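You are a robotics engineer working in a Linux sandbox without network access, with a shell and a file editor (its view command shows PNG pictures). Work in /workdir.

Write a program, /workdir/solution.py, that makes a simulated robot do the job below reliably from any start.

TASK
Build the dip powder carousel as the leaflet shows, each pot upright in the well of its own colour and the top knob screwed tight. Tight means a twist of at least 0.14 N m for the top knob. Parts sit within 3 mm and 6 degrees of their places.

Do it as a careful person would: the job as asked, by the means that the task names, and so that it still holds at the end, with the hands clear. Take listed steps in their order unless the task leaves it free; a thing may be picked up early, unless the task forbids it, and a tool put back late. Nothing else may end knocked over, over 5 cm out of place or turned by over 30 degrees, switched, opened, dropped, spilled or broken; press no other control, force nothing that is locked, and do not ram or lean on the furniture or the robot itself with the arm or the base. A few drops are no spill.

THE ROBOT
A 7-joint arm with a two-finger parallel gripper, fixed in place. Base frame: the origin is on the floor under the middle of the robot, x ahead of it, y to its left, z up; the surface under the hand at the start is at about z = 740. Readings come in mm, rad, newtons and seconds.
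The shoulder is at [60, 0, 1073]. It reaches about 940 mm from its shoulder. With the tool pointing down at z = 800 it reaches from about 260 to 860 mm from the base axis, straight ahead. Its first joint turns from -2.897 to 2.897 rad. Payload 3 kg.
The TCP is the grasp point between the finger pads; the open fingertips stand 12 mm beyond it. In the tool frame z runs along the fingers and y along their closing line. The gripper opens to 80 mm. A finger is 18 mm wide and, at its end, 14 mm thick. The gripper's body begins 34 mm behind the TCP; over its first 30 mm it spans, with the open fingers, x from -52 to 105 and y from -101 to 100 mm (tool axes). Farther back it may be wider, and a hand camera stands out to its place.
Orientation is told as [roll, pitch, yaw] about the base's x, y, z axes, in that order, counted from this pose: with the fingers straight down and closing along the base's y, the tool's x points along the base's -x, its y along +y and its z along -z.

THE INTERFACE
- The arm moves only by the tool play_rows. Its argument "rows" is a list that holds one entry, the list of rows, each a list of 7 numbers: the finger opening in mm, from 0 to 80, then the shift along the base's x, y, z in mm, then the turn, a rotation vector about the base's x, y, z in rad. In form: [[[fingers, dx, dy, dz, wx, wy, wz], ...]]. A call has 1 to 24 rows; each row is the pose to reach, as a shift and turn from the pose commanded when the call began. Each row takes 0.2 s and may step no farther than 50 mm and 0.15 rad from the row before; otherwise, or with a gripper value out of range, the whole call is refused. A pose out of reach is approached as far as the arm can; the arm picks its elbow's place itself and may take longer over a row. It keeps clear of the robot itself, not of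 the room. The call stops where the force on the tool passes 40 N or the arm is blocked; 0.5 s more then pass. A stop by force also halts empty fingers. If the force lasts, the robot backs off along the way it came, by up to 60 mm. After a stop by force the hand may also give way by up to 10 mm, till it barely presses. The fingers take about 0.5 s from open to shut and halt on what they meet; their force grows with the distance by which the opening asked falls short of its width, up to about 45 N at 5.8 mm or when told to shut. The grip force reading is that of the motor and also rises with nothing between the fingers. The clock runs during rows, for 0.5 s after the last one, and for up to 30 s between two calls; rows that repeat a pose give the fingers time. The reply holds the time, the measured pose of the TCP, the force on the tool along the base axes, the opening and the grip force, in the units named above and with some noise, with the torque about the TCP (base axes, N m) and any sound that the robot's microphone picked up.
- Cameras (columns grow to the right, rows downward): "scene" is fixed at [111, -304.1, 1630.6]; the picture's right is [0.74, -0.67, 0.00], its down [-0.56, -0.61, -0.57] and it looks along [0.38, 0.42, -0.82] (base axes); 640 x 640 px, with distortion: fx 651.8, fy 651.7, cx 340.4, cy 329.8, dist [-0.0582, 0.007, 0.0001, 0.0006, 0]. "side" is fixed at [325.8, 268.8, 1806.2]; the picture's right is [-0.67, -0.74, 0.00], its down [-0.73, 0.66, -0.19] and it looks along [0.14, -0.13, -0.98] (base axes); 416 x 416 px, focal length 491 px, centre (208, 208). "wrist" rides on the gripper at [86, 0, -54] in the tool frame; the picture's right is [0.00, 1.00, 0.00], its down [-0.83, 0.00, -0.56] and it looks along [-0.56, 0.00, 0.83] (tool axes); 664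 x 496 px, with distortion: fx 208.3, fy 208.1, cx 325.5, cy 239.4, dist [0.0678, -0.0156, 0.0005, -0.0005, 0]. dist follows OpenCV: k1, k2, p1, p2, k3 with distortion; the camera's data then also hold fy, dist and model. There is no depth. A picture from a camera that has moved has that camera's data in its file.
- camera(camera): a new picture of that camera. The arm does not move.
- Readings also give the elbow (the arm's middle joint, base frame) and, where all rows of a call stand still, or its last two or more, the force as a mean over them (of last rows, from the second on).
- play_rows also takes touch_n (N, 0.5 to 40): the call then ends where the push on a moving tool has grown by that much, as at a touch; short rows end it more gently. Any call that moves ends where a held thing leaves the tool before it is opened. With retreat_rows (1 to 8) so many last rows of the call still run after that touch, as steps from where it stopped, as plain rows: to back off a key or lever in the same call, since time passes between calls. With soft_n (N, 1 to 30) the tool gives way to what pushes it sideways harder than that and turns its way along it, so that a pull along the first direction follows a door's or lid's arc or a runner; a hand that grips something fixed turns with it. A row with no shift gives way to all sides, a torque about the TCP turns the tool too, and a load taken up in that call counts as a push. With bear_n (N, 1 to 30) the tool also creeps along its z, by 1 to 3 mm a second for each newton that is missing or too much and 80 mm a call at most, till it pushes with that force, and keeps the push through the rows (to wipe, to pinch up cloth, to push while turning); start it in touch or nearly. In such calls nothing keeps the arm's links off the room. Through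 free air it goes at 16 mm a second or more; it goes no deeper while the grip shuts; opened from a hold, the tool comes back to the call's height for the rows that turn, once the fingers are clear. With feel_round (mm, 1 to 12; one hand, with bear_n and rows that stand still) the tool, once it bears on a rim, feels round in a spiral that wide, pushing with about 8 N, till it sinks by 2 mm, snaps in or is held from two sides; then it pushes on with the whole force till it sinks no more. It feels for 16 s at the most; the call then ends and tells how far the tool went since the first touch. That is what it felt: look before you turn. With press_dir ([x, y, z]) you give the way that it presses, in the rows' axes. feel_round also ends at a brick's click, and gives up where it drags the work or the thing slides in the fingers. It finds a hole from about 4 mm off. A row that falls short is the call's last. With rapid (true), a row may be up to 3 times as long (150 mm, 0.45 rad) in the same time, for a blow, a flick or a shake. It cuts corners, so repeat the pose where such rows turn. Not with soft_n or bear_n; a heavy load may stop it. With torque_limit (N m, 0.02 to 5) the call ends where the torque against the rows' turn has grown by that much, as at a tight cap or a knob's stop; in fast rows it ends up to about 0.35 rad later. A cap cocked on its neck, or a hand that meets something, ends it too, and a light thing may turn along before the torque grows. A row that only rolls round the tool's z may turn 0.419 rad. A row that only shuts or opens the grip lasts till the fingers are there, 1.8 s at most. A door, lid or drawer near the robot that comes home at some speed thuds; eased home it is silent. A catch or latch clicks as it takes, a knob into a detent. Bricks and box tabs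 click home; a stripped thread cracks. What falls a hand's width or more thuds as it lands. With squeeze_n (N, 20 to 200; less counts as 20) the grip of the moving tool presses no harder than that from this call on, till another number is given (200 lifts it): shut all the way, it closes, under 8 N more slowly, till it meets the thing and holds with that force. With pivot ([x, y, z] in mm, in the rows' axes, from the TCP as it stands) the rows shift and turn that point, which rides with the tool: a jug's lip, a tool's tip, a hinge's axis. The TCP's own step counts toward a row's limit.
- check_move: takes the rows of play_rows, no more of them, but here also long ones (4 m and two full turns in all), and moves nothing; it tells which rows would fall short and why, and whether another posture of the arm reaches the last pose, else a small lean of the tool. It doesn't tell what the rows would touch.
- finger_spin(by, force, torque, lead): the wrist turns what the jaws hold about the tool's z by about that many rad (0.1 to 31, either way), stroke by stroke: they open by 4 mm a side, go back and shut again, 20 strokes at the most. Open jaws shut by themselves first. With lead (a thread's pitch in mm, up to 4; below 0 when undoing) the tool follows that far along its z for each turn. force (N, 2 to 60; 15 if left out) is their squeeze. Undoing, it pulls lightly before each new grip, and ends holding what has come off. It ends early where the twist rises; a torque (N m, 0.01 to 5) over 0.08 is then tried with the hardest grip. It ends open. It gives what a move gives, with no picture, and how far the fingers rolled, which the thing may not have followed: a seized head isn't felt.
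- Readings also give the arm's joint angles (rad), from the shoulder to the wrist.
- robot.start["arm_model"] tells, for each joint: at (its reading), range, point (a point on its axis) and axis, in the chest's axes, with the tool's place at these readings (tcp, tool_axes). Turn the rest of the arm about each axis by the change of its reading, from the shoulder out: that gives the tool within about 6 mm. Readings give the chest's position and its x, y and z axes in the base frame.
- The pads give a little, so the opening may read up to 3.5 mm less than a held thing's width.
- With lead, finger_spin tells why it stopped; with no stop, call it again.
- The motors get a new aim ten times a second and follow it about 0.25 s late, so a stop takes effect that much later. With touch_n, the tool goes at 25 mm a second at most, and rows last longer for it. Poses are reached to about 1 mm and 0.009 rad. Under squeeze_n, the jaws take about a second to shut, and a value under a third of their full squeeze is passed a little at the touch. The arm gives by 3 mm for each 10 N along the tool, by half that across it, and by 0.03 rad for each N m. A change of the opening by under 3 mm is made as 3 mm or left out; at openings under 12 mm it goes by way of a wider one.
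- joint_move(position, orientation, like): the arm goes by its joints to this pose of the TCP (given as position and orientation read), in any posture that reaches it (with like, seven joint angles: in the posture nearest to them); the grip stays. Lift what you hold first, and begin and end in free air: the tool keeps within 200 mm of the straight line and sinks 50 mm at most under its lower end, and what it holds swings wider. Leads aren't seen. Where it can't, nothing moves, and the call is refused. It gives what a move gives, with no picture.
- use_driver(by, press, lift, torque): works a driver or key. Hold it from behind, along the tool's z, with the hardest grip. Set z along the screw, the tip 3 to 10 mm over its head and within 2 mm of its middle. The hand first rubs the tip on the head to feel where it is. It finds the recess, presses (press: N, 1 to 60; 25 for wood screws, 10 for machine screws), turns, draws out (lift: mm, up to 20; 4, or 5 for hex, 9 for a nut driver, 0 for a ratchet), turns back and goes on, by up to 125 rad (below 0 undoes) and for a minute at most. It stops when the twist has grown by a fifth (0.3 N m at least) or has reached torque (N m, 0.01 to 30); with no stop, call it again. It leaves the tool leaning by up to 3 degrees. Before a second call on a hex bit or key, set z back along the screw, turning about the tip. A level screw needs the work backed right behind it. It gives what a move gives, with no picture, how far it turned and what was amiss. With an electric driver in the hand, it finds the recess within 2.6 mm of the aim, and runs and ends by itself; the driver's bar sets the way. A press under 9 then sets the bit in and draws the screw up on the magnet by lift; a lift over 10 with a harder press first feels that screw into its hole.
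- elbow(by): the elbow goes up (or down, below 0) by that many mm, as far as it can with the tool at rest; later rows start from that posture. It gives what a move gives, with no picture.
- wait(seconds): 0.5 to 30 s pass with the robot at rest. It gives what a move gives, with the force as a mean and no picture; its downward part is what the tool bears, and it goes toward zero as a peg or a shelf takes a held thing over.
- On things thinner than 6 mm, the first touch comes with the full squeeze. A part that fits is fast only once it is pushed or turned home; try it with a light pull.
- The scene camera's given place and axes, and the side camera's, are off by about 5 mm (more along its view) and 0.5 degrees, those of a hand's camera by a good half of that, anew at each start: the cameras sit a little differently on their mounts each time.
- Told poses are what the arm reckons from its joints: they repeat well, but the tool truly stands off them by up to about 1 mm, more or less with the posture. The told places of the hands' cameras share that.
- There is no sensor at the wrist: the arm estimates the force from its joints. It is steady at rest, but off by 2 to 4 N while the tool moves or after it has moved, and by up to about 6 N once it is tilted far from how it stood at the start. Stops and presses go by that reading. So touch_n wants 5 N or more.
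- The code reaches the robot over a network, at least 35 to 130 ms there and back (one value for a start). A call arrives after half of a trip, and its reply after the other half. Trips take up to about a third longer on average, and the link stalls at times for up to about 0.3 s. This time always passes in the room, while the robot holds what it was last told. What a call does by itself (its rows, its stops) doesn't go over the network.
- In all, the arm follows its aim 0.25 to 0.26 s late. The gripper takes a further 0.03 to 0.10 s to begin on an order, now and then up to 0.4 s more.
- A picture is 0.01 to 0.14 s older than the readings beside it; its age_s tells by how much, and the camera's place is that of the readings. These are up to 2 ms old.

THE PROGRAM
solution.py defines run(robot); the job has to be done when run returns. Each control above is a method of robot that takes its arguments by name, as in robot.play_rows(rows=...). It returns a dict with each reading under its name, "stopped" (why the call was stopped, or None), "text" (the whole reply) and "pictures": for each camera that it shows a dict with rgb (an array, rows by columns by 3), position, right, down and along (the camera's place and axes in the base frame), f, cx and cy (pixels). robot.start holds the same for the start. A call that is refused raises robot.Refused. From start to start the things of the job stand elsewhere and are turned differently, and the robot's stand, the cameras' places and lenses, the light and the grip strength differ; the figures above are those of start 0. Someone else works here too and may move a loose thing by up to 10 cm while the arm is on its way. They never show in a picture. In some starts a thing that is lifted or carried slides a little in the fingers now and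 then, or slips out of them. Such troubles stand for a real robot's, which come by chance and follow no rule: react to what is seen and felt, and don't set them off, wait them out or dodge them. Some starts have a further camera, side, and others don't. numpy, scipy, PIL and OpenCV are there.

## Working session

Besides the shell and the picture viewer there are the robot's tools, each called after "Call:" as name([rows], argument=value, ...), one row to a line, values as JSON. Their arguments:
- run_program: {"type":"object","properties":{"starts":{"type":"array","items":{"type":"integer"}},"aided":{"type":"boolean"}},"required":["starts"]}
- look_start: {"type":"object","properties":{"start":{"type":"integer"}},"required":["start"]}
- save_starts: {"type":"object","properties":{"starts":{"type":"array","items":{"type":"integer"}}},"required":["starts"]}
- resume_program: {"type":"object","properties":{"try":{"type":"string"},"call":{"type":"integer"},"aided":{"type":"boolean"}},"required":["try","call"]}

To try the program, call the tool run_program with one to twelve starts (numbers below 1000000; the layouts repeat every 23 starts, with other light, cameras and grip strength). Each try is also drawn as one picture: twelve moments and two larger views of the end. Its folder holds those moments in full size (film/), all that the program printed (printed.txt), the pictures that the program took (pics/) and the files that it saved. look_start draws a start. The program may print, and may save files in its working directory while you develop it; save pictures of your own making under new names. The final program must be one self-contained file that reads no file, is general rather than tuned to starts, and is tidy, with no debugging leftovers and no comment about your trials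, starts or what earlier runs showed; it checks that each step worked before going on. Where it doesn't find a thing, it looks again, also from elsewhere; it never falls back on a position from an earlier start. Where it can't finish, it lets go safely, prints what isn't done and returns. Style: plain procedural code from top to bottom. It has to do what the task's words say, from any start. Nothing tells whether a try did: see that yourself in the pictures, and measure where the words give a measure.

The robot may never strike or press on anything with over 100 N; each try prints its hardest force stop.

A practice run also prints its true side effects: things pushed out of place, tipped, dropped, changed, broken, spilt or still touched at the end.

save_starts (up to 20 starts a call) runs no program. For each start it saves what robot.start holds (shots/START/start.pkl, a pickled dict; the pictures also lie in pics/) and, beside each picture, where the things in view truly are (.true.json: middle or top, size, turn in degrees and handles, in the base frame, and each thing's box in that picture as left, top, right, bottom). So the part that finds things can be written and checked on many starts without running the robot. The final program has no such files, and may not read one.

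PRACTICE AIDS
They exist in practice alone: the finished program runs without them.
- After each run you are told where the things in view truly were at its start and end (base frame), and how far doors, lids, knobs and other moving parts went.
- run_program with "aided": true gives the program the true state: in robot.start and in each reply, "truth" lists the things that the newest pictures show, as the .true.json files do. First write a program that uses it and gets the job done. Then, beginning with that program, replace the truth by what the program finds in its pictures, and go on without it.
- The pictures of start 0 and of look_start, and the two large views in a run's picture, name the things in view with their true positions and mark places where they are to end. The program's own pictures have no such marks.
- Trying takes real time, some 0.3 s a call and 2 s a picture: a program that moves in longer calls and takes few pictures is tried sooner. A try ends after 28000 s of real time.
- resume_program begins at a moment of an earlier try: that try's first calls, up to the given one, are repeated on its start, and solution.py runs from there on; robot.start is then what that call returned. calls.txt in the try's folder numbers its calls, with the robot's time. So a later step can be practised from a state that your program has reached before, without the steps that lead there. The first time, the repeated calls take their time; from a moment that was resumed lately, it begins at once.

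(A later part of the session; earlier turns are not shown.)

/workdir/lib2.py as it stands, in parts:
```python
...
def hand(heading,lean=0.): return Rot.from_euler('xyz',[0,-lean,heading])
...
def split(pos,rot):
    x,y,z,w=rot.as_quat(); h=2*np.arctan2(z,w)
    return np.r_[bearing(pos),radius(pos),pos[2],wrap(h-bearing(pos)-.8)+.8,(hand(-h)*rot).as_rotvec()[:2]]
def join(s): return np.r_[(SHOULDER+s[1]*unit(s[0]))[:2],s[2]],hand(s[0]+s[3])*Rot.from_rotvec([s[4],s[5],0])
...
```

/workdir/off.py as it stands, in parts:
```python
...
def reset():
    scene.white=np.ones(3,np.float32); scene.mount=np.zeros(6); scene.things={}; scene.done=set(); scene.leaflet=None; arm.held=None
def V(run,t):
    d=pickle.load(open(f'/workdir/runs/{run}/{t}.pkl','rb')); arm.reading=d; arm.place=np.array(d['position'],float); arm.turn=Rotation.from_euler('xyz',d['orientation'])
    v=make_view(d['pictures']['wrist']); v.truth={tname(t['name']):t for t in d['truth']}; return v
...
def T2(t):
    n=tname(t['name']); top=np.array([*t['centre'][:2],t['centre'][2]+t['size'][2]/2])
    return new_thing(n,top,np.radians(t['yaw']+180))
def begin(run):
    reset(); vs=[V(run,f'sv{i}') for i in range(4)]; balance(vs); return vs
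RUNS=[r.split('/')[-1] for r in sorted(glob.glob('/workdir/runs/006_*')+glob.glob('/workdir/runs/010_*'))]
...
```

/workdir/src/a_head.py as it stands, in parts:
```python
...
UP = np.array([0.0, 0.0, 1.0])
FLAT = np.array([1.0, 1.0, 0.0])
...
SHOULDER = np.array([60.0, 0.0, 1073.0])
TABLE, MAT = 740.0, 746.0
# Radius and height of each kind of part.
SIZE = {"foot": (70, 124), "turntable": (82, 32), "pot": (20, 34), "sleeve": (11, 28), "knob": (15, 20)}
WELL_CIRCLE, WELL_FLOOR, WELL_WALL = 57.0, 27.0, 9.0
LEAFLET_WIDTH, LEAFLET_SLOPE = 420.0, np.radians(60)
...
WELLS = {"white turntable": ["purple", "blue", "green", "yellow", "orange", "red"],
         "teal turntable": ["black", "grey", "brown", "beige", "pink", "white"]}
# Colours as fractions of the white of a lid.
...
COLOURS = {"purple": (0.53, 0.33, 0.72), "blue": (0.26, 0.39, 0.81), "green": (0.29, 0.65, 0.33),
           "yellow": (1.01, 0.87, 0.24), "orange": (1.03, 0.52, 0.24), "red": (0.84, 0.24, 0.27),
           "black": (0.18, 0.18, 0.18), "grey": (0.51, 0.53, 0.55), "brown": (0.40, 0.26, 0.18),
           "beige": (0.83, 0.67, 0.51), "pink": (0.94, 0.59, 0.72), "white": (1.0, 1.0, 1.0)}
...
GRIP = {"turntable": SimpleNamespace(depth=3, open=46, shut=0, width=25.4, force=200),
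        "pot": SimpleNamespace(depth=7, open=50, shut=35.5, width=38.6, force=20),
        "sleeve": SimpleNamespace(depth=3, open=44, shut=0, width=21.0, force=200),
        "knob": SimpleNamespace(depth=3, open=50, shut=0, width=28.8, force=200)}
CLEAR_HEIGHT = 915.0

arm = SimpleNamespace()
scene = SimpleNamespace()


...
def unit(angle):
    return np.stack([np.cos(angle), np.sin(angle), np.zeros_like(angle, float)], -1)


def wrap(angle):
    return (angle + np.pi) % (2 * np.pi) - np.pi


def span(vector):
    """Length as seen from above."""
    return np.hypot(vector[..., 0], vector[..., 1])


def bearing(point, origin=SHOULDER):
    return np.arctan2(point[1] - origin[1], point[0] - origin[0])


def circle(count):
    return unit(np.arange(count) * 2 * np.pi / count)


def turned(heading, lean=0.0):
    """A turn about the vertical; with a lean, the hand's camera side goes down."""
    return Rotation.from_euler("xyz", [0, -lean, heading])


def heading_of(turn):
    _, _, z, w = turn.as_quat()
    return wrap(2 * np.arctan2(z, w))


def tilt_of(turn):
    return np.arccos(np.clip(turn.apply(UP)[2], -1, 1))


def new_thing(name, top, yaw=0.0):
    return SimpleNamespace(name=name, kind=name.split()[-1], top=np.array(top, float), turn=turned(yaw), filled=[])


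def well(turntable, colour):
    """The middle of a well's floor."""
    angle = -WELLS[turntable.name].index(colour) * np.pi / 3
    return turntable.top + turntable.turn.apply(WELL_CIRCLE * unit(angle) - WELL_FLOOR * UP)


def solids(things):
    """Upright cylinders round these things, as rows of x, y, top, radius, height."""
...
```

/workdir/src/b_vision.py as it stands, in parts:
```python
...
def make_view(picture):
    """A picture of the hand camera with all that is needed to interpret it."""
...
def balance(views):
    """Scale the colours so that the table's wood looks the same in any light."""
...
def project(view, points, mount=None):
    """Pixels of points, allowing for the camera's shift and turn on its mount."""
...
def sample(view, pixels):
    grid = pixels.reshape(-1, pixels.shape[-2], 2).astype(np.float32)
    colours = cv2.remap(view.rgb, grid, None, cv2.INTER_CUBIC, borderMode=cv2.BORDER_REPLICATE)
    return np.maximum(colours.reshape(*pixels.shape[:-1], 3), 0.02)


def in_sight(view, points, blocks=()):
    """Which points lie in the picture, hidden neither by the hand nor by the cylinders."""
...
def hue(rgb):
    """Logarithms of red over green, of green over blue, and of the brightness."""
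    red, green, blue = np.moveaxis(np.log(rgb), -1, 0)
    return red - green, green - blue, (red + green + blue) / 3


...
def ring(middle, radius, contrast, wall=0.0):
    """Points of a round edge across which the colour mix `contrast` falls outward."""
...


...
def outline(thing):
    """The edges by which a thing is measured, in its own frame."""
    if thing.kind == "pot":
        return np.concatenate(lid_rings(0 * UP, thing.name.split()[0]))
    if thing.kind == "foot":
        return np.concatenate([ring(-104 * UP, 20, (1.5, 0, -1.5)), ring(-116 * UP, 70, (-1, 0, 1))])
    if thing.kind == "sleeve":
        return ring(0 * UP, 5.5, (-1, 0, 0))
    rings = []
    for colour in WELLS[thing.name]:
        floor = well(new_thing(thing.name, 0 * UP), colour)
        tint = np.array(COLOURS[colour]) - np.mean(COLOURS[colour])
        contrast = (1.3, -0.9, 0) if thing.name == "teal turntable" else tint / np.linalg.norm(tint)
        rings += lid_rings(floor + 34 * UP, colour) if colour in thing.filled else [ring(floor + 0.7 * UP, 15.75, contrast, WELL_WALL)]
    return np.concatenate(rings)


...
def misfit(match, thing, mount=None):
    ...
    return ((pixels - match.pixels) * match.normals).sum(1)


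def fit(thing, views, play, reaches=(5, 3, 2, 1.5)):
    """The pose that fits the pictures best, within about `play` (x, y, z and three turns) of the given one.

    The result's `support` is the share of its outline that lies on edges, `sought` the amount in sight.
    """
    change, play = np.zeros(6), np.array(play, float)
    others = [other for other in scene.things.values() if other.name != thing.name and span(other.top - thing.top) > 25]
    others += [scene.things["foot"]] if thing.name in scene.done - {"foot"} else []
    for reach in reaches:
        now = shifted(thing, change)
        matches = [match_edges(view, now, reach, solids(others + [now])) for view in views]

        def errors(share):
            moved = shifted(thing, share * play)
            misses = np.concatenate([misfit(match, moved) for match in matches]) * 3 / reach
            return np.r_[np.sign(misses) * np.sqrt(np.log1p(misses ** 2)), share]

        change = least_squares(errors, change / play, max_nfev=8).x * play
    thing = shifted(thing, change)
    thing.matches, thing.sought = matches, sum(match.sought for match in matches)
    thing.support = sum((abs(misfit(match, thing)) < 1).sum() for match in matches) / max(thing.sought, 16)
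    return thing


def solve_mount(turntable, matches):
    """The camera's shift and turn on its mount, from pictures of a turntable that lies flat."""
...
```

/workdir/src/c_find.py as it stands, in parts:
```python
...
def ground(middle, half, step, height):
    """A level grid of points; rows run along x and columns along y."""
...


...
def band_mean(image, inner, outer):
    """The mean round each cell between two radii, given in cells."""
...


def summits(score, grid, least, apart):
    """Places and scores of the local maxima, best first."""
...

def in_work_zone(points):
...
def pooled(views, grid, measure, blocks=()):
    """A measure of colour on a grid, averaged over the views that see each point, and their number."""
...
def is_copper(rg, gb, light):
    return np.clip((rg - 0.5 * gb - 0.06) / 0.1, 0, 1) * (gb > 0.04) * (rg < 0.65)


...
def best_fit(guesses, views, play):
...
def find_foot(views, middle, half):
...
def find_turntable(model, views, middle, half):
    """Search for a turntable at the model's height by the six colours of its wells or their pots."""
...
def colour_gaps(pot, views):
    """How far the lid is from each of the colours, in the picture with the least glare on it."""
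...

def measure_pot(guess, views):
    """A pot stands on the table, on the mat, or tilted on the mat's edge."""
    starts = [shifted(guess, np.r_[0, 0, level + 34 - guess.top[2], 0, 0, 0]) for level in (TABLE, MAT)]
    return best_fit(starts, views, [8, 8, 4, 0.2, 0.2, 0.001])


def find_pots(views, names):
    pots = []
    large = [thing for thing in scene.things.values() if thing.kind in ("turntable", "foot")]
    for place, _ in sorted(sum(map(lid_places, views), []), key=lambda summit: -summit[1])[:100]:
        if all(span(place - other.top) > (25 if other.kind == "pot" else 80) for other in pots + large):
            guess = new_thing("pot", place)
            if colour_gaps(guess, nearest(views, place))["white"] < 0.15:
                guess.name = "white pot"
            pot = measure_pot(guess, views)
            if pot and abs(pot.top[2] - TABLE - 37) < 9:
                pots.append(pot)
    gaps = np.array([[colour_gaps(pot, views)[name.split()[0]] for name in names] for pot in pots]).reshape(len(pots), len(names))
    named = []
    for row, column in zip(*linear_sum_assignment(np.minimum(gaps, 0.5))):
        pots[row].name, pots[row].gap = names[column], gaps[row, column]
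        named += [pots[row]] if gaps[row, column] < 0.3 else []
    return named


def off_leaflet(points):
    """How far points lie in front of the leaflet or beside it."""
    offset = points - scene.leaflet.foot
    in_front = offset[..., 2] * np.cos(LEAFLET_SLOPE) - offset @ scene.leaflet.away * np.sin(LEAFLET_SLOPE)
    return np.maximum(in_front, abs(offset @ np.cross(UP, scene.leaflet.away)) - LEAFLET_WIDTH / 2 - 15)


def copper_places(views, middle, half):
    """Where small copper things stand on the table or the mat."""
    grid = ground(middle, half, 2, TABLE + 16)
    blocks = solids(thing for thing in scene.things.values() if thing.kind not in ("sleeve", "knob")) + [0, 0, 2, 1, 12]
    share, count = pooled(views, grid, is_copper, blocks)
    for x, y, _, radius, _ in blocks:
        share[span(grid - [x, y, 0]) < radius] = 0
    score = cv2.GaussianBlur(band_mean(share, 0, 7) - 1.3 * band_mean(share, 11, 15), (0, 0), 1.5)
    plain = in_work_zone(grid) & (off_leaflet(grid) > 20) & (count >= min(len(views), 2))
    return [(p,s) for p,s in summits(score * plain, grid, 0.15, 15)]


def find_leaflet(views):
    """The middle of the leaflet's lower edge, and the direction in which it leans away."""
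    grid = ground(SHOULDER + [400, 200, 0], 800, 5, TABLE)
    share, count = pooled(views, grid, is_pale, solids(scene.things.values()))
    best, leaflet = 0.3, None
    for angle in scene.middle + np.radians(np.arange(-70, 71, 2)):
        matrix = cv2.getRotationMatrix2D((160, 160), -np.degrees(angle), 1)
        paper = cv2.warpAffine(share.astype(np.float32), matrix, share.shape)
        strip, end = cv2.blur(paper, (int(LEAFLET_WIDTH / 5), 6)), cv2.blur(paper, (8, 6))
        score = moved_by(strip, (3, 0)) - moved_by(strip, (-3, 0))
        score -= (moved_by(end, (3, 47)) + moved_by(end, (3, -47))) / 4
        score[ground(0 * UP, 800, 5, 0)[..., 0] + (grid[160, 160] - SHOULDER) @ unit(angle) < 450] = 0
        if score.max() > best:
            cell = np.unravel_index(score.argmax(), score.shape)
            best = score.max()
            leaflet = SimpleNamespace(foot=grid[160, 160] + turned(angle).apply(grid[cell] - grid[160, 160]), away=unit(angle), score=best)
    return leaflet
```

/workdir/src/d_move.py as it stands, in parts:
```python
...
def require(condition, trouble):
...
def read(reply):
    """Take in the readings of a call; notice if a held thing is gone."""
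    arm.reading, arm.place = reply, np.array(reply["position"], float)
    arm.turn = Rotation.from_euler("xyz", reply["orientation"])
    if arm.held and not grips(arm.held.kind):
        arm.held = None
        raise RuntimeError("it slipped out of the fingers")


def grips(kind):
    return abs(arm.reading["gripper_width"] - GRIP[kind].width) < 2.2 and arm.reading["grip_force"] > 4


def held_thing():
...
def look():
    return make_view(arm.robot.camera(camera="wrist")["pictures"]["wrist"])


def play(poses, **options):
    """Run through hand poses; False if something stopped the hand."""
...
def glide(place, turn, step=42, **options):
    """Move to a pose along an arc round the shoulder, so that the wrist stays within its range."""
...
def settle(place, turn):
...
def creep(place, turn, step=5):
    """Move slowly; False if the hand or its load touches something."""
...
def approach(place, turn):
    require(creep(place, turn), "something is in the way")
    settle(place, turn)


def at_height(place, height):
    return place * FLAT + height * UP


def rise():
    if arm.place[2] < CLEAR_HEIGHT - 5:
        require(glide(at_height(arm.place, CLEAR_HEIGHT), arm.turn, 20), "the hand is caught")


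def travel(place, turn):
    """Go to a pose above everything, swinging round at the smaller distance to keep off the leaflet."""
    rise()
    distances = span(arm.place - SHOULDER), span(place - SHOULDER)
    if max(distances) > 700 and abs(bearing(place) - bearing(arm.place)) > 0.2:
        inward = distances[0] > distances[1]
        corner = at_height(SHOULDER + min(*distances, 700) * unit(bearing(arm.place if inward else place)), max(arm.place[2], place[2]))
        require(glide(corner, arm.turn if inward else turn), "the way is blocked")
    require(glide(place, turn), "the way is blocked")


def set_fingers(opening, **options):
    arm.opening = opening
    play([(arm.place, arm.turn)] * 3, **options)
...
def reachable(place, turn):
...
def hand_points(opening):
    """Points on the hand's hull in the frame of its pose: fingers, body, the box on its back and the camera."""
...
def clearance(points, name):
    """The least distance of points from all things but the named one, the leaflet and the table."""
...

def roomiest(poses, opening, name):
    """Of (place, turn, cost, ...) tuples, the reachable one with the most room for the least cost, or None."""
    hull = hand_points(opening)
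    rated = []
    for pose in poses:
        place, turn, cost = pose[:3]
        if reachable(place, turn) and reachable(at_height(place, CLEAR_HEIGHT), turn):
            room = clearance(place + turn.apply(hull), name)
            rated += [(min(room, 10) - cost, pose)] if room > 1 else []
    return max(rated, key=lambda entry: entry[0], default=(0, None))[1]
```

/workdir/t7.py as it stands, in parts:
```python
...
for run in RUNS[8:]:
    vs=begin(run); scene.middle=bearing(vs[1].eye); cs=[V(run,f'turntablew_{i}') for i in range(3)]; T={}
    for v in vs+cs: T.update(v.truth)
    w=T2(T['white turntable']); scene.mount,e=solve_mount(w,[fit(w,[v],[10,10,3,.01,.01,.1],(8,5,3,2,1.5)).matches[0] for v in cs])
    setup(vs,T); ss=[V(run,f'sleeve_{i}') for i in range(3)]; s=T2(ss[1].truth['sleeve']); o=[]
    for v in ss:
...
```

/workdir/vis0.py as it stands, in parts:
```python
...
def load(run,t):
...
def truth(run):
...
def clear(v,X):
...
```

View /workdir/tmp/a.png

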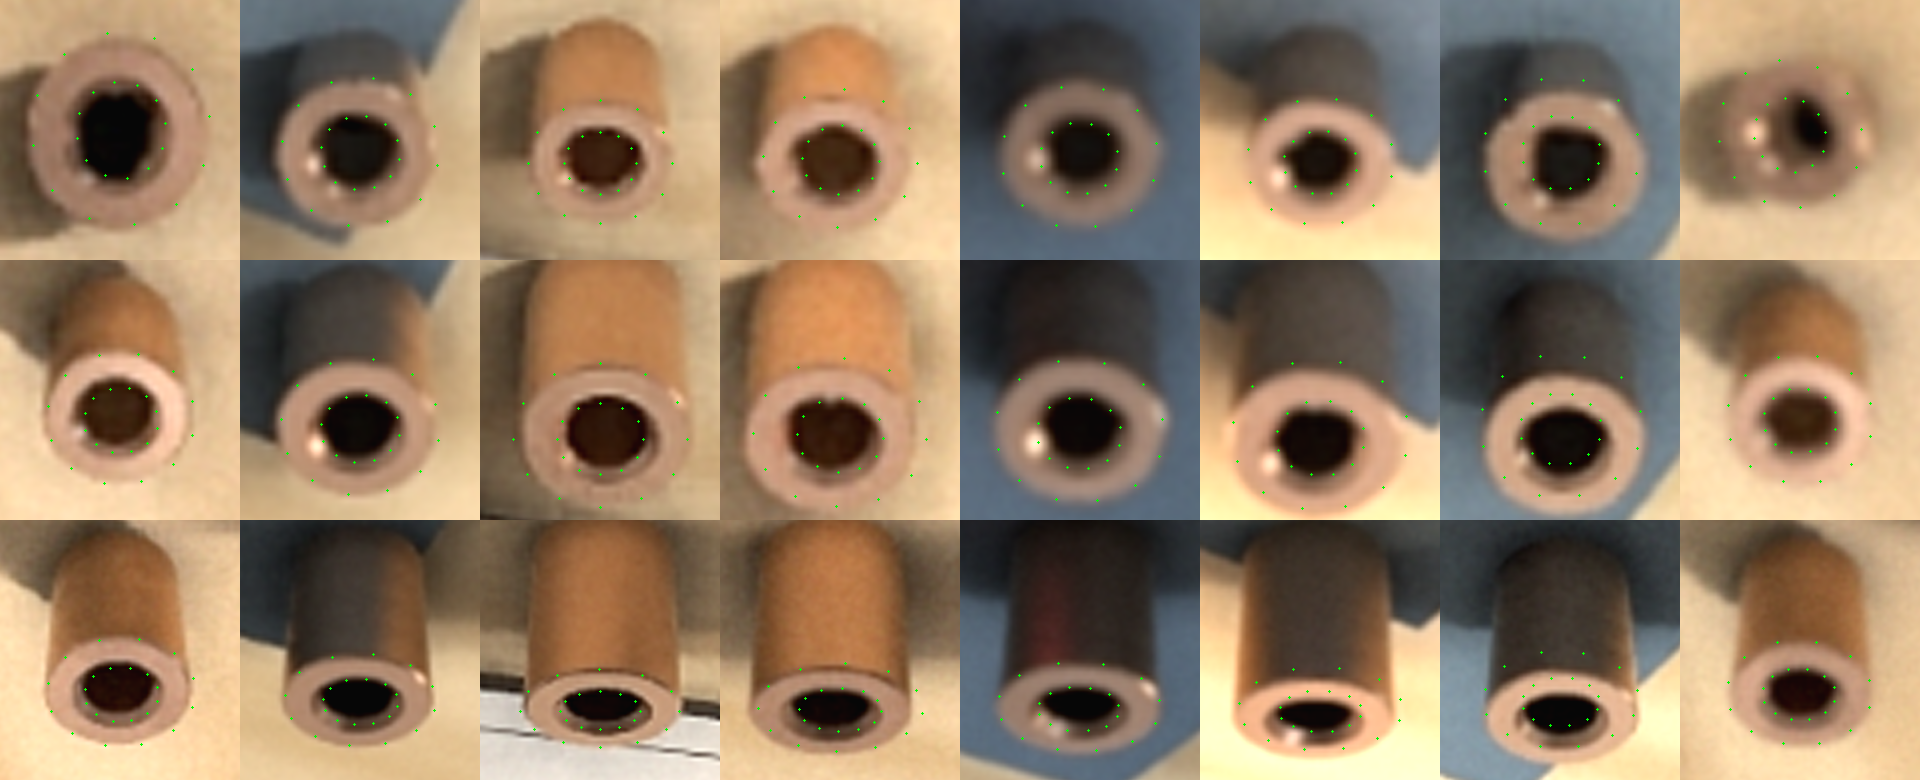

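```bash
cd /workdir && cat > t8.py <<'EOF'
from off import *
for run in RUNS[8:]:
    vs=begin(run); scene.middle=bearing(vs[1].eye); cs=[V(run,f'turntablew_{i}') for i in range(3)]; T={}
    for v in vs+cs: T.update(v.truth)
    w=T2(T['white turntable']); scene.mount,e=solve_mount(w,[fit(w,[v],[10,10,3,.01,.01,.1],(8,5,3,2,1.5)).matches[0] for v in cs])
    ss=[V(run,f'sleeve_{i}') for i in range(3)]; s=T2(ss[1].truth['sleeve']); o=[]
    for v in ss[1:]:
        o.append(np.median(np.stack(hue(sample(v,project(v,s.top+8.3*circle(16)))),-1),0))
    v=ss[2]; d=(v.eye-s.top)*FLAT; d/=span(d); o.append(np.median(np.stack(hue(sample(v,project(v,s.top+11*d-np.linspace(8,20,6)[:,None]*UP))),-1),0))
    h=np.stack(hue(ss[1].rgb[:280:3,::3].reshape(-1,3).clip(.02)),-1); h=h[(h[:,1]>.18)&(h[:,0]>.1)&(h[:,0]<.3)]
    print(run,'top',o[0],o[1],'side',o[2],'wood',np.median(h,0),np.percentile(h[:,0]-.75*h[:,1],[50,95]))
reset(); vs=[V('012_start0',f'knob_{t}{i}') for t in 'hmp' for i in range(3)]; balance(vs)
for v in vs: print('knob',np.percentile(np.stack(hue(sample(v,project(v,np.array([600,352,765])+np.r_[5*circle(8),10*circle(16)]))),-1),[20,50,80],axis=0).T.ravel())
EOF
python t8.py
```

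```text
010_start23 top [ 0.22  0.18 -0.47] [ 0.26  0.19 -0.59] side [ 0.45  0.59 -1.24] wood [ 0.18  0.28 -0.69] [-0.03  0.02]
010_start24 top [ 0.25  0.2  -0.68] [ 0.25  0.2  -0.74] side [ 0.16  0.14 -1.66] wood [ 0.15  0.25 -0.38] [-0.04 -0.02]
010_start25 top [ 0.25  0.22 -0.72] [ 0.23  0.22 -0.64] side [ 0.43  0.51 -1.01] wood [ 0.17  0.27 -0.48] [-0.04 -0.  ]
010_start26 top [ 0.27  0.21 -0.63] [ 0.28  0.21 -0.77] side [ 0.45  0.52 -0.94] wood [ 0.17  0.27 -0.33] [-0.03  0.01]
010_start29 top [ 0.2   0.13 -0.79] [ 0.2   0.14 -0.82] side [ 0.31  0.14 -2.22] wood [ 0.13  0.23 -0.68] [-0.04 -0.02]
010_start31 top [ 0.26  0.21 -0.58] [ 0.31  0.27 -0.62] side [ 0.2   0.18 -1.76] wood [ 0.2   0.29 -0.18] [-0.02  0.01]
010_start32 top [ 0.24  0.2  -0.83] [ 0.24  0.22 -1.01] side [ 0.17  0.17 -1.84] wood [ 0.14  0.26 -0.31] [-0.05 -0.03]
010_start33 top [ 0.23  0.18 -0.48] [ 0.25  0.2  -0.66] side [ 0.42  0.58 -1.31] wood [ 0.17  0.27 -0.79] [-0.03  0.  ]
knob [ 0.27  0.29  0.29  0.18  0.19  0.2  -0.98 -0.83 -0.72]
knob [ 0.14  0.26  0.29  0.09  0.18  0.19 -1.   -0.76 -0.16]
knob [ 0.27  0.28  0.29  0.17  0.19  0.2  -1.01 -0.93 -0.72]
knob [ 0.28  0.29  0.3   0.18  0.19  0.2  -1.11 -0.95 -0.85]
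knob [ 0.15  0.25  0.3   0.11  0.17  0.2  -1.03 -0.6  -0.18]
knob [ 0.27  0.28  0.29  0.17  0.18  0.19 -1.   -0.94 -0.74]
knob [ 0.28  0.28  0.3   0.18  0.18  0.2  -1.21 -0.91 -0.8 ]
knob [ 0.2   0.28  0.29  0.13  0.18  0.2  -1.06 -0.91 -0.36]
knob [ 0.27  0.28  0.29  0.18  0.19  0.2  -1.07 -0.98 -0.85]
```

```bash
cd /workdir && python - <<'EOF'
s=open('src/b_vision.py').read()
s=s.replace("return ring(0 * UP, 5.5, (-1, 0, 0))","return ring(-1.0 * UP, 5.2, (-1, 0, 0))")
s=s.replace("""    thing.support = sum((abs(misfit(match, thing)) < 1).sum() for match in matches) / max(thing.sought, 16)
""","""    thing.support = sum((abs(misfit(match, thing)) < slack).sum() for match in matches) / max(thing.sought, 16)
""").replace("""    change, play = np.zeros(6), np.array(play, float)
""","""    change, play = np.zeros(6), np.array(play, float)
    slack = 2.5 if thing.filled else 1.0
""").replace("    for reach in reaches:\n","    for reach in np.maximum(reaches, 1.5 * slack):\n")
open('src/b_vision.py','w').write(s)
s=open('src/c_find.py').read()
s=s.replace("np.clip((rg - 0.5 * gb - 0.06) / 0.1, 0, 1) * (gb > 0.04) * (rg < 0.65)","np.clip((rg - 0.75 * gb - 0.03) / 0.05, 0, 1) * (abs(gb - 0.21) < 0.15) * (rg < 0.45) * (light > -1.6)")
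a=s.index('def copper_places'); b=s.index('def find_leaflet')
s=s[:a]+'''def copper_places(views, middle, half):
    """Where the tops of small copper things show, at about the height of `middle`."""
    grid = ground(middle, half, 2, middle[2])
    blocks = solids(thing for thing in scene.things.values() if thing.kind not in ("sleeve", "knob")) + [0, 0, 2, 1, 12]
    share, count = pooled(views, grid, is_copper, blocks)
    for x, y, _, radius, _ in blocks:
        share[span(grid - [x, y, 0]) < radius] = 0
    score = cv2.GaussianBlur(band_mean(share, 0, 6) - 1.3 * band_mean(share, 10, 14), (0, 0), 2)
    plain = in_work_zone(grid) & (off_leaflet(grid) > 20) & (count >= min(len(views), 2))
    return [place for place, _ in summits(score * plain, grid, 0.15, 15)]


def find_copper(views, middle, half):
    """The sleeve, told by its dark bore, and the knob."""
    found = {}
    for place in copper_places(views, at_height(middle, TABLE + 26), half)[:3]:
        sleeve = best_fit(on_levels(new_thing("sleeve", place)), views, PLAY["sleeve"])
        thing = sleeve if sleeve and sleeve.support > 0.75 else new_thing("knob", at_height(place, MAT + 19))
        found.setdefault(thing.name, thing)
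    return found.values()


'''+s[b:]
a=s.index('def measure_pot'); b=s.index('def find_pots')
s=s[:a]+'''def on_levels(thing):
    """The thing as it would stand on the table and on the mat."""
    return [new_thing(thing.name, at_height(thing.top, level + SIZE[thing.kind][1])) for level in (TABLE, MAT)]


'''+s[b:]
s=s.replace("measure_pot(guess, views)",'best_fit(on_levels(guess), views, [8, 8, 4, 0.2, 0.2, 0.001])')
s+='''

def measure(thing, views):
    """The thing as these pictures show it close to its known pose, or None if it is not there."""
    if thing.kind == "knob":
        places = [place for place in copper_places(views, thing.top - 2 * UP, 44) if span(place - thing.top) < 12]
        return new_thing("knob", places[0] + 2 * UP) if places else None
    found = best_fit([thing], views, PLAY[thing.kind])
    if found and thing.kind == "pot":
        gaps = colour_gaps(found, views)
        return found if gaps[thing.name.split()[0]] < min(gaps.values()) + 0.15 else None
    return found
'''
open('src/c_find.py','w').write(s)
s=open('src/a_head.py').read()
s=s.replace("CLEAR_HEIGHT = 915.0\n",'''CLEAR_HEIGHT = 915.0
# How far a measurement may take each kind from its known pose: x, y, z and the turns about them.
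PLAY = {"foot": (8, 8, 0.3, 0.002, 0.002, 0.001), "turntable": (8, 8, 1, 0.01, 0.01, 0.1),
        "pot": (6, 6, 2, 0.1, 0.1, 0.001), "sleeve": (6, 6, 0.3, 0.01, 0.01, 0.001)}
''').replace('''SIZE = {''','''SIZE = {''').replace('''WELL_CIRCLE, WELL_FLOOR''','''# Heights of the parts' tops in the finished carousel.
SEATED = {"foot": 864.0, "white turntable": 792.0, "sleeve": 820.0, "teal turntable": 852.0, "knob": 873.0}
WELL_CIRCLE, WELL_FLOOR''').replace('''def circle(count):''','''def at_height(place, height):
    return place * FLAT + height * UP


def circle(count):''')
open('src/a_head.py','w').write(s)
s=open('src/d_move.py').read()
s=s.replace('''def at_height(place, height):
    return place * FLAT + height * UP


''','')
s=s.replace('''    require(glide(place, turn), "the way is blocked")

''','''    require(glide(place, turn), "the way is blocked")
    if abs((arm.reading["elbow"] - SHOULDER) @ unit(bearing(place) + np.pi / 2)) > 70:
        read(arm.robot.elbow(by=100))

''')
a=s.index('    offset = points - scene.leaflet.foot'); b=s.index('def roomiest')
s=s[:a]+'''    return min(gap, off_leaflet(points).min() - 10, 4 * (points[:, 2].min() - TABLE))


def roomiest(poses, opening, name):
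    """The reachable pose with the most room for the hand and its load at the least cost, or None."""
    hull = hand_points(opening)
    if arm.held and arm.held.kind != "pot":
        radius, height = SIZE[arm.held.kind]
        hull = np.r_[hull, arm.held.top + arm.held.turn.apply(radius * circle(48) + (8 - height) * UP)]
    best, best_worth = None, -np.inf
    for pose in sorted(poses, key=lambda pose: pose.cost):
        if ENOUGH_ROOM - pose.cost > best_worth and all(reachable(place, pose.turn) for place in (pose.place, at_height(pose.place, CLEAR_HEIGHT))):
            room = clearance(pose.place + pose.turn.apply(hull), name)
            if room > 1 and min(room, ENOUGH_ROOM) - pose.cost > best_worth:
                best, best_worth = pose, min(room, ENOUGH_ROOM) - pose.cost
    return best
'''
s=s.replace("ENOUGH_ROOM","10")
open('src/d_move.py','w').write(s)
EOF
cat > src/e_job.py <<'EOF'


# ---------------------------------------------------------------- keeping track of the things

def top_part():
    """The part by which the carousel is seen from above."""
    return scene.things[next(name for name in ("teal turntable", "white turntable", "foot") if name in scene.done)]


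def search(part, views, middle, half):
    return find_foot(views, middle, half) if part.kind == "foot" else find_turntable(part, views, middle, half)


def move_carousel(part):
    """Take over the place and the spin measured for the carousel's top part."""
    scene.things[part.name].turn = turned(heading_of(part.turn))
    for name in scene.done & set(SEATED):
        scene.things[name].top = at_height(part.top, SEATED[name])


def find_carousel(views):
    """Measure the carousel in these pictures; if it has been moved, look round for it."""
    part = measure(top_part(), views)
    for side in (0, -1, 1):
        if part is None:
            middle = top_part().top
            heading = bearing(middle) + 0.9 * side
            behind = 80 * unit(heading) + (170 * side * unit(heading + np.pi / 2) if arm.held and arm.held.kind == "turntable" else 0)
            pose = [at_height(middle + share * behind, 1000) for share in (1, 0.5, 0, -1)]
            travel(next(place for place in pose if reachable(place, turned(heading))), turned(heading))
            part = search(top_part(), [look()], middle, 200)
    require(part, "the carousel is not to be seen")
    move_carousel(part)


def look_around():
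    """Pictures of the whole work area, from somewhat different places each time."""
    change = (0, 1, -1)[scene.surveys % 3]
    scene.surveys += 1
    inner, outer = max(scene.distance - 50 + 40 * change, 400), min(scene.distance + 160 + 40 * change, 730)
    stops = [(angle, inner, -0.2) for angle in (-0.65, -0.22, 0.22, 0.65)]
    stops += [(angle, outer, -0.05) for angle in (0.7, 0.42, 0.14, -0.14, -0.45)]
    views = []
    arm.opening = 80
    for angle, distance, lean in stops:
        angle += scene.middle + 0.15 * change
        travel(at_height(SHOULDER + distance * unit(angle), 1020), turned(angle, lean))
        views.append(look())
    return views


def take_stock(views):
    """Find the carousel, the leaflet and every loose part in pictures of the whole area."""
    middle = SHOULDER + 550 * unit(scene.middle)
    part = search(top_part(), views, middle, 600)
    require(part, "the carousel is not to be seen")
    move_carousel(part)
    scene.things = {name: thing for name, thing in scene.things.items() if name in scene.done}
    found = [find_turntable(new_thing(name, (TABLE + 33) * UP), views, middle, 600) for name in WELLS if name not in scene.done]
    scene.things.update({thing.name: thing for thing in found if thing})
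    loose = [f"{colour} pot" for colour in COLOURS if f"{colour} pot" not in scene.done]
    scene.things.update({pot.name: pot for pot in find_pots(views, loose)})
    scene.leaflet = find_leaflet(views) or scene.leaflet
    require(scene.leaflet, "the leaflet is not to be seen")
    scene.things.update({thing.name: thing for thing in find_copper(views, middle, 600) if thing.name not in scene.done})


def check_surroundings(view):
    """Make sure that the things in plain sight still stand where they were."""
    for thing in [top_part()] + [thing for thing in scene.things.values() if thing.name not in scene.done]:
        others = solids(other for other in scene.things.values() if other is not thing and other.name not in scene.done)
        plain = in_sight(view, thing.top + SIZE[thing.kind][0] * circle(12), others).all()
        if plain and span(thing.top - view.eye) < 220 and measure(thing, [view]) is None:
            scene.stale = True
            raise RuntimeError(f"the {thing.name} is not where it was")


def calibrate():
    """Look at a loose turntable from several sides to learn how the camera sits on the hand."""
    turntable = scene.things.get("white turntable")
    require(turntable, "the white turntable is not to be seen")
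    turntable = new_thing(turntable.name, at_height(turntable.top, TABLE + 32), heading_of(turntable.turn))
    matches = []
    for twist, height in ((-1.3, 960), (-0.4, 850), (0.5, CLEAR_HEIGHT), (1.4, 850), (2.3, 960)):
        place, turn = at_height(turntable.top, height), turned(bearing(turntable.top) + twist)
        if reachable(place, turn) and clearance(place + turn.apply(hand_points(80)), None) > 15:
            travel(at_height(place, max(height, CLEAR_HEIGHT)), turn)
            approach(place, turn)
            found = best_fit([turntable], [look()], [10, 10, 3, 0.01, 0.01, 0.1])
            require(found, "the white turntable is not where it was")
            matches += found.matches
    require(len(matches) > 2, "there is no room to look at the white turntable")
    mount, error = solve_mount(turntable, matches)
    require(error < 0.3, "the pictures of the white turntable do not agree")
    scene.mount = mount


def survey():
    views = look_around()
    if not scene.spots:
        balance(views)
        take_stock(views)
        calibrate()
    take_stock(views)
    scene.spots += [thing.top for thing in scene.things.values() if thing.kind == "turntable" and thing.name not in scene.done]
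    scene.stale = False


# ---------------------------------------------------------------- taking and putting down

def grip_pose(thing, heading, lean, cost=0.0):
    """The hand pose for a grip, tilted along with a thing that stands on the mat's edge."""
    tilted = tilt_of(thing.turn) > 0.4 * (MAT - TABLE) / SIZE[thing.kind][0]
    tilt = thing.turn * turned(-heading_of(thing.turn)) if tilted else turned(0)
    return SimpleNamespace(place=thing.top - GRIP[thing.kind].depth * tilt.apply(UP), turn=tilt * turned(heading, lean),
                           axis=tilt.apply(UP), heading=heading, lean=lean, cost=cost)


def put_pose(top, heading, load, cost=0.0):
    """The hand pose that holds the load upright with its top at a place."""
    turn = turned(heading, load.lean)
    return SimpleNamespace(place=top - turn.apply(load.top), turn=turn, cost=cost)


def nominal_load(kind, lean):
    return SimpleNamespace(top=turned(0, lean).inv().apply(GRIP[kind].depth * UP), lean=lean)


def close_on(thing, lean):
    grip = GRIP[thing.kind]
    set_fingers(grip.shut, squeeze_n=grip.force)
    if not grips(thing.kind):
        set_fingers(grip.shut)
    require(grips(thing.kind), "the fingers did not get hold of it")
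    arm.held = copy(scene.things.pop(thing.name))
    arm.held.top = arm.turn.inv().apply(thing.top - arm.place) * [1, 0, 1]
    arm.held.turn, arm.held.lean = arm.turn.inv() * thing.turn, lean


def take(name, leans, fits):
    """Grip a loose thing and lift it. `fits(heading, lean)` tells whether a grip will do for setting it in."""
    thing, grip = scene.things[name], GRIP[scene.things[name].kind]
    ways = [grip_pose(thing, heading, lean, abs(twist) + 8 * abs(lean) + 30 * (not fits(heading, lean)))
            for twist in np.radians(np.arange(-100, 191, 10)) for heading in [bearing(thing.top) + twist] for lean in leans]
    pose = roomiest(ways, grip.open, name)
    require(pose, "there is no room to grip it")
    arm.opening = grip.open
    travel(at_height(pose.place, CLEAR_HEIGHT), pose.turn)
    views = [look()]
    check_surroundings(views[0])
    for _ in range(2):
        found = measure(thing, views[-1:]) and measure(thing, views)
        scene.stale = not found
        require(found, "it is not where it was")
        thing = scene.things[name] = found
        pose = roomiest([grip_pose(thing, pose.heading, pose.lean)], grip.open, name)
        require(pose, "the grip has to be chosen anew")
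        approach(pose.place + 30 * pose.axis, pose.turn)
        if len(views) == 1:
            views.append(look())
    scene.stale = True
    approach(pose.place, pose.turn)
    close_on(thing, pose.lean)
    require(glide(arm.place + 12 * pose.axis, arm.turn, 4), "it does not come off")
    rise()
    scene.stale = False
    return fits(pose.heading, pose.lean)


def release(opening=None):
    thing, arm.held = held_thing(), None
    scene.things[thing.name] = thing
    set_fingers(opening or GRIP[thing.kind].open)
    return thing


def set_aside():
    """Stand the held thing on the bare table where a turntable lay at first."""
    kind = arm.held.kind
    height = TABLE + SIZE[kind][1]
    spots = [spot + offset for spot in scene.spots for offset in [0 * UP, *(45 * circle(8) if kind != "turntable" else [])]]
    poses = []
    for spot in spots:
        room = clearance(at_height(spot, TABLE + 30)[None], None)
        poses += [put_pose(at_height(spot, height), bearing(spot) + twist, arm.held, abs(twist + 0.6) - min(room, 100) / 10 + span(spot - SHOULDER) / 300)
                  for twist in np.arange(-1.4, 3.2, 0.4)]
    pose = roomiest(poses, GRIP[kind].open, None)
    require(pose, "there is no room to put it down")
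    travel(at_height(pose.place, CLEAR_HEIGHT), pose.turn)
    require(creep(pose.place + 20 * UP, pose.turn), "the spot to put it down is taken")
    settle(pose.place + 20 * UP, pose.turn)
    require(not creep(pose.place - 9 * UP, pose.turn, 2), "the table is not to be felt")
    thing = release()
    scene.things[thing.name] = new_thing(thing.name, at_height(thing.top, height), heading_of(thing.turn))


def carry_over(goal):
    """Bring the load above the pose that `goal()` gives, looking whether the carousel has stayed put."""
    for _ in range(4):
        pose = goal()
        require(pose, "there is no room to set it in")
        travel(at_height(pose.place, CLEAR_HEIGHT), pose.turn)
        find_carousel([look()])
        if goal() and span(goal().place - arm.place) < 6:
            return goal()
    raise RuntimeError("the carousel does not stay put")


def feel_for_hole(reach):
    arm.opening = GRIP[arm.held.kind].shut
    play([(arm.place, arm.turn)] * 2, bear_n=6, feel_round=reach, press_dir=[0, 0, -1])


# ---------------------------------------------------------------- the steps of the leaflet

def slide_onto_post(pose, name):
    """Lower a turntable or the sleeve over the post till it is seated or the palm meets the post's tip."""
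    height = SIZE[arm.held.kind][1]
    stop = max(pose.place[2], SEATED["foot"] - 34)
    start = at_height(pose.place, pose.place[2] + SEATED["foot"] + 12 + height - SEATED[name])
    approach(start, pose.turn)
    for _ in range(3):
        if creep(at_height(arm.place, stop + 6), pose.turn, 3):
            require(not creep(at_height(arm.place, stop - 5), pose.turn, 1.5), "the post is not to be felt")
        if arm.place[2] > stop + 12:
            feel_for_hole(5)
        if arm.place[2] < stop + 12:
            release()
            return
    raise RuntimeError("it does not go over the post")


def add_to_carousel(name, yaw=0.0):
    scene.things[name] = new_thing(name, at_height(scene.things["foot"].top, SEATED[name]), yaw)
    scene.done.add(name)


def front_angle():
    """Where the lower well that is filled next has to be, as seen from the post."""
    return bearing(scene.things["foot"].top) + np.radians(150)


def fit_turntable(name):
    yaw = front_angle() if name == "white turntable" else heading_of(scene.things["white turntable"].turn)
    change = yaw - heading_of(scene.things[name].turn)

    def goal(heading, load):
        return put_pose(at_height(scene.things["foot"].top, SEATED[name]), heading, load)

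    def fits(heading, lean):
        pose = goal(heading + change, nominal_load("turntable", lean))
        return reachable(at_height(pose.place, 830), pose.turn) and abs(wrap(heading + change - bearing(pose.place) - 0.6)) < 2.2

    require(take(name, (0, 0.15, 0.3), fits), "it has to be gripped another way")
    post = scene.things["foot"].top
    side = np.sign(wrap(bearing(arm.place) - bearing(post)))
    heading = bearing(post) + 0.7 * side
    travel(at_height(post + 80 * unit(heading) + 170 * side * unit(heading + np.pi / 2), 980), turned(heading, arm.held.lean))
    find_carousel([look()])
    pose = goal(yaw - heading_of(turned(0, arm.held.lean) * arm.held.turn), arm.held)
    travel(at_height(pose.place, CLEAR_HEIGHT + 10), pose.turn)
    slide_onto_post(pose, name)
    scene.stale = True
    add_to_carousel(name, yaw)
    rise()
    view = look()
    find_carousel([view])
    seated = best_fit([top_part()], [view], [8, 8, 8, 0.05, 0.05, 0.1])
    require(seated and abs(seated.top[2] - SEATED[name]) < 3, "it has not come down on its seat")
    scene.stale = False


def fit_pot(name):
    colour = name.split()[0]
    turntable = top_part()
    lower = turntable.name == "white turntable"

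    def goal(load):
        top = well(turntable, colour) + SIZE["pot"][1] * UP
        headings = bearing(turntable.top, top) + (np.array([0, -0.15, 0.15]) if lower else np.arange(4) * np.pi / 2)
        costs = 10 * abs(headings - headings[0]) if lower else abs(wrap(headings - bearing(top)))
        return roomiest([put_pose(top, heading, load, cost) for heading, cost in zip(headings, costs)], RELEASE_OPENING, name)

    leans = (-0.35, -0.2, 0, 0.1, 0.21, 0.3)
    usable = [lean for lean in leans if goal(nominal_load("pot", lean))]
    require(usable, "its well cannot be reached")
    require(take(name, leans, lambda heading, lean: lean in usable), "it has to be gripped another way")
    for _ in range(3):
        pose = carry_over(lambda: goal(arm.held))
        approach(pose.place + 42 * UP, pose.turn)
        find_carousel([look()])
        pose = goal(arm.held)
        if pose and np.linalg.norm(pose.place + 42 * UP - arm.place) < 4:
            break
    else:
        raise RuntimeError("the carousel does not stay put")
    approach(pose.place + 20 * UP, pose.turn)
    require(not creep(pose.place - 5 * UP, pose.turn, 2), "the well's floor is not to be felt")
    if arm.place[2] > pose.place[2] + 4:
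        feel_for_hole(4)
    following = [other for other in WELLS[turntable.name] if other not in turntable.filled + [colour]]
    if lower and following:
        spin_turntable(turntable, wrap(front_angle() - bearing(well(turntable, following[0]), turntable.top)))
    pot = release(RELEASE_OPENING)
    views = []
    for height in (arm.place[2] + 30, CLEAR_HEIGHT):
        require(glide(at_height(arm.place, height), arm.turn, 10), "the hand is caught")
        views.append(look())
    pot = measure(pot, views)
    scene.stale = not pot
    require(pot, "it is not to be seen in its well")
    scene.things[name] = pot
    find_carousel(views[1:])
    offset = pot.top - well(turntable, colour) - SIZE["pot"][1] * UP
    require(span(offset) < 2.8 and abs(offset[2]) < 2.5 and tilt_of(pot.turn) < 0.09, "it does not sit in its well")
    del scene.things[name]
    turntable.filled = turntable.filled + [colour]
    scene.done.add(name)


def spin_turntable(turntable, angle):
    """Turn the turntable by the pot that is still held in its well, and end with that pot in the well's middle."""
    slack = np.sign(angle) * 2.2 / WELL_CIRCLE
    eased = (1 - np.cos(np.linspace(0, np.pi, 20))) / 2
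    axis, place, turn = turntable.top * FLAT, arm.place + UP, arm.turn
    angles = np.r_[eased * (angle + slack), angle + slack, angle, angle]
    require(play([(axis + turned(part).apply(place - axis), turned(part) * turn) for part in angles], touch_n=12), "the turntable does not turn")
    turntable.turn = turned(angle) * turntable.turn


def fit_sleeve(name):
    take(name, (-0.3, -0.15, 0, 0.15, 0.3), lambda heading, lean: True)

    def goal():
        post = scene.things["foot"].top
        return put_pose(at_height(post, SEATED[name]), bearing(post), arm.held)

    slide_onto_post(carry_over(goal), name)
    add_to_carousel(name)
    rise()


def fit_knob(name):
    take(name, (-0.3, -0.15, 0, 0.15, 0.3), lambda heading, lean: True)
    set_aside()
    knob = scene.things[name]
    across = [grip_pose(knob, heading_of(arm.turn) + side * np.pi / 2, 0) for side in (1, -1)]
    knob.top = at_height(arm.place + arm.turn.apply(0 * UP), TABLE + 20)
    pose = roomiest(across, GRIP["knob"].open, name)
    require(pose, "there is no room to grip it")
    approach(arm.place + 35 * UP, arm.turn)
    require(glide(pose.place + 35 * UP, pose.turn), "something is in the way")
    settle(pose.place + 35 * UP, pose.turn)
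    found = measure(knob, [look()])
    scene.stale = True
    require(found, "it is not where it was")
    approach(pose.place, pose.turn)
    close_on(knob, 0)
    arm.held.top = arm.held.top * UP
    rise()
    scene.stale = False

    def goal():
        post = scene.things["foot"].top
        return put_pose(at_height(post, SEATED["foot"] + 20), bearing(post), arm.held)

    pose = carry_over(goal)
    approach(pose.place + 10 * UP, pose.turn)
    require(not creep(pose.place - 8 * UP, pose.turn, 1.5), "the post is not to be felt")
    if arm.place[2] > pose.place[2] - 1.5:
        feel_for_hole(4)
    require(arm.place[2] < pose.place[2] - 1, "it does not go onto the thread")
    arm.held, turns = None, 0
    for _ in range(8):
        read(arm.robot.finger_spin(by=12.6, force=15, torque=0.22, lead=1.25))
        turns += arm.reading["fingers rolled"] / (2 * np.pi)
        arm.opening = 44
        if "torque" in (arm.reading["stopped"] or ""):
            break
        require(glide(at_height(arm.place, 875), pose.turn), "the hand is caught")
    else:
        raise RuntimeError("it does not get tight")
    add_to_carousel(name)
    rise()


def steps():
    """The leaflet's steps, each as the part's name and the way to fit it."""
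    order = []
    for turntable, closing in zip(WELLS, (("sleeve", fit_sleeve), ("knob", fit_knob))):
        order += [(turntable, fit_turntable), *((f"{colour} pot", fit_pot) for colour in WELLS[turntable]), closing]
    return order


def free_hand():
    """Put down what the hand holds and get it clear of everything."""
    if arm.held:
        set_aside()
    set_fingers(max(arm.opening, min(arm.reading["gripper_width"] + 8, 80)))
    rise()


def begin(robot):
    arm.robot, arm.held, arm.opening = robot, None, 80
    read(robot.start)
    camera = robot.start["pictures"]["scene"]
    aim = camera["position"] + np.array(camera["along"]) * (TABLE - camera["position"][2]) / camera["along"][2]
    scene.middle, scene.distance = bearing(aim), span(aim - SHOULDER)
    scene.white, scene.mount = np.ones(3, np.float32), np.zeros(6)
    scene.things, scene.done = {"foot": new_thing("foot", SEATED["foot"] * UP)}, {"foot"}
    scene.leaflet, scene.spots, scene.surveys, scene.stale = None, [], 0, True


def run(robot):
    begin(robot)
    for name, fit_part in steps():
        for _ in range(7):
            try:
                if scene.stale or name not in scene.things:
                    survey()
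                require(name in scene.things, "it is not to be seen")
                fit_part(name)
                break
            except (RuntimeError, robot.Refused) as trouble:
                print(f"{name}: {trouble}")
                free_hand()
        else:
            print("Not done:", ", ".join(name for name, _ in steps() if name not in scene.done))
            return
    print("The carousel is built.")
EOF
sed -i 's/^CLEAR_HEIGHT = 915.0/RELEASE_OPENING = 45\nCLEAR_HEIGHT = 915.0/' src/a_head.py
cat > dev.py <<'EOF'


import pickle, sys, builtins
_n=[0]; _T={}; _log=open('log.txt','w')
def _tn(n): return n.replace(' powder','').replace('carousel ','').replace('spacer ','').replace('top ','')
def _L(*a): builtins.print(f"{arm.reading['clock']:.0f}",*a,file=_log,flush=True)
def print(*a): builtins.print(f"{arm.reading['clock']:.0f}",f'v{_n[0]}',*a); _L('##',*a)
np.set_printoptions(precision=1,suppress=True,linewidth=200)
def look():
    r=arm.robot.camera(camera="wrist"); _n[0]+=1
    pickle.dump({**arm.reading,**r,'state':(dict(vars(scene),things={k:_strip(t) for k,t in scene.things.items()}),arm.held and _strip(arm.held))},open(f'v{_n[0]}.pkl','wb'))
    _T.clear(); _T.update({_tn(t['name']):t for t in r.get('truth',[])})
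    s=''
    if arm.held and arm.held.name in _T:
        t=_T[arm.held.name]; h=held_thing(); c=h.top-h.turn.apply(UP)*SIZE[h.kind][1]/2
        s=f"held err {turned(-heading_of(arm.turn)).apply(t['centre']-c)} tilt {t['tilt']}"
    _L('look',_n[0],arm.place,s)
    return make_view(r["pictures"]["wrist"])
def _strip(t):
    t=copy(t); t.matches=None; return t
_read=read
def read(r):
    if r.get('stopped') or 'sound' in r['text'] or 'thud' in r['text']:
        arm.reading=r; _L('stop',r['position'],r['contact_force'],r['gripper_width'],r['grip_force'],str(r['stopped'])[:60],[l for l in r['text'].split('\n') if 'sound' in l or 'went' in l or 'thud' in l])
    _read(r)
def _wrap(f,after=None):
    def g(*a,**k):
        _L('>',f.__name__,*[x for x in a if isinstance(x,(str,float,int))]); o=f(*a,**k)
        if after: after(o,*a)
        return o
    return g
def _cmp(th):
    t=_T.get(th.name)
    if t: _L('  ',th.name,'err',th.top-th.turn.apply(UP)*SIZE[th.kind][1]/2-t['centre'],'tilt',round(np.degrees(tilt_of(th.turn))),t['tilt'],'yaw',round(np.degrees(wrap(heading_of(th.turn)-np.radians(t['yaw']+180))),1) if th.kind=='turntable' else '','sup',round(getattr(th,'support',0),2))
_co=close_on
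def close_on(th,lean):
    _cmp(th); _L('   grip twist',round(np.degrees(wrap(heading_of(arm.turn)-bearing(arm.place)))),'lean',lean,'q',np.array(arm.reading['joint angles'])); _co(th,lean); _L('   width',arm.reading['gripper_width'],arm.reading['grip_force'])
move_carousel=(lambda f:lambda p:(_cmp(p),f(p))[1])(move_carousel)
for _f in 'survey calibrate fit_turntable fit_pot fit_sleeve fit_knob set_aside feel_for_hole spin_turntable release'.split(): globals()[_f]=_wrap(globals()[_f])
EOF
echo 'cat src/[a-e]_*.py dev.py > solution.py' > mk.sh; sh mk.sh; python -c "import ast;ast.parse(open('solution.py').read())"; python t7.py 2>&1 | tail -3
```

```text
010_start31 774.0 (array([ 381., -138.]), 761.0) (array([ 569., -138.]), 763.0) None [0.85 0.38 0.69] 0.84
010_start32 774.0 (array([ 385., -118.]), 740.0) (array([ 577., -116.]), 740.0) (array([ 577., -116.]), 740.0) [0.14 1.45 1.76] 0.94
010_start33 768.0 (array([-198.,  397.]), 261.0) (array([-421.,  124.]), 261.0) (array([-421.,  124.]), 261.0) [-1.23 -2.83  6.37] 0.72
```

Call:
run_program(starts=[0], aided=true)

```text
start 0: the program ran to its end; ended at 1110 s after 538 calls; force stops 1, the hardest at 40 N; side effects: none; picture: runs/017_start0/film.png
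truly, at the start (base frame, mm): carousel foot middle [535.0, 54.0, 802.0], turned -79.0 degrees; red powder pot middle [464.0, 275.0, 763.0], turned -90.0 degrees; orange powder pot middle [340.0, 211.0, 763.0], turned -90.0 degrees; yellow powder pot middle [526.0, 339.0, 763.0], turned -90.0 degrees; green powder pot middle [326.0, 430.0, 757.0], turned -1.0 degrees; blue powder pot middle [532.0, 171.0, 762.0], turned -1.0 degrees; purple powder pot middle [402.0, 275.0, 763.0], turned -90.0 degrees; white turntable middle [398.0, -166.0, 756.0], turned -85.0 degrees; white powder pot middle [402.0, 211.0, 763.0], turned -90.0 degrees; pink powder pot middle [526.0, 275.0, 763.0], turned -90.0 degrees; beige powder pot middle [340.0, 275.0, 763.0], turned -90.0 degrees; brown powder pot middle [464.0, 211.0, 763.0], turned -90.0 degrees; grey powder pot middle [518.0, 408.0, 757.0], turned -92.0 degrees; black powder pot middle [426.0, 387.0, 760.0], turned 148.0 degrees; teal turntable middle [585.0, -155.0, 756.0], turned -90.0 degrees; spacer sleeve middle [648.0, 229.0, 754.0], turned 51.0 degrees
truly, at the end (base frame, mm): carousel foot middle [533.0, 52.0, 802.0], turned -80.0 degrees; red powder pot middle [481.0, 77.0, 782.0], turned -160.0 degrees; orange powder pot middle [486.0, 20.0, 782.0], turned -93.0 degrees; yellow powder pot middle [538.0, -4.0, 782.0], turned -41.0 degrees; green powder pot middle [584.0, 28.0, 782.0], turned 86.0 degrees; blue powder pot middle [580.0, 86.0, 782.0], turned -77.0 degrees; purple powder pot middle [528.0, 110.0, 782.0], turned 141.0 degrees; white turntable middle [533.0, 52.0, 776.0], turned -85.0 degrees; white powder pot middle [483.0, 78.0, 842.0], turned -62.0 degrees; pink powder pot middle [485.0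, 21.0, 842.0], turned -173.0 degrees; beige powder pot middle [536.0, -5.0, 842.0], turned -128.0 degrees; brown powder pot middle [584.0, 26.0, 842.0], turned -2.0 degrees; grey powder pot middle [581.0, 83.0, 842.0], turned 164.0 degrees; black powder pot middle [530.0, 109.0, 842.0], turned 99.0 degrees; teal turntable middle [533.0, 52.0, 836.0], turned -87.0 degrees; spacer sleeve middle [533.0, 52.0, 806.0], turned 37.0 degrees
526 v59 teal turntable: it is not where it was
1110 v112 The carousel is built.
```

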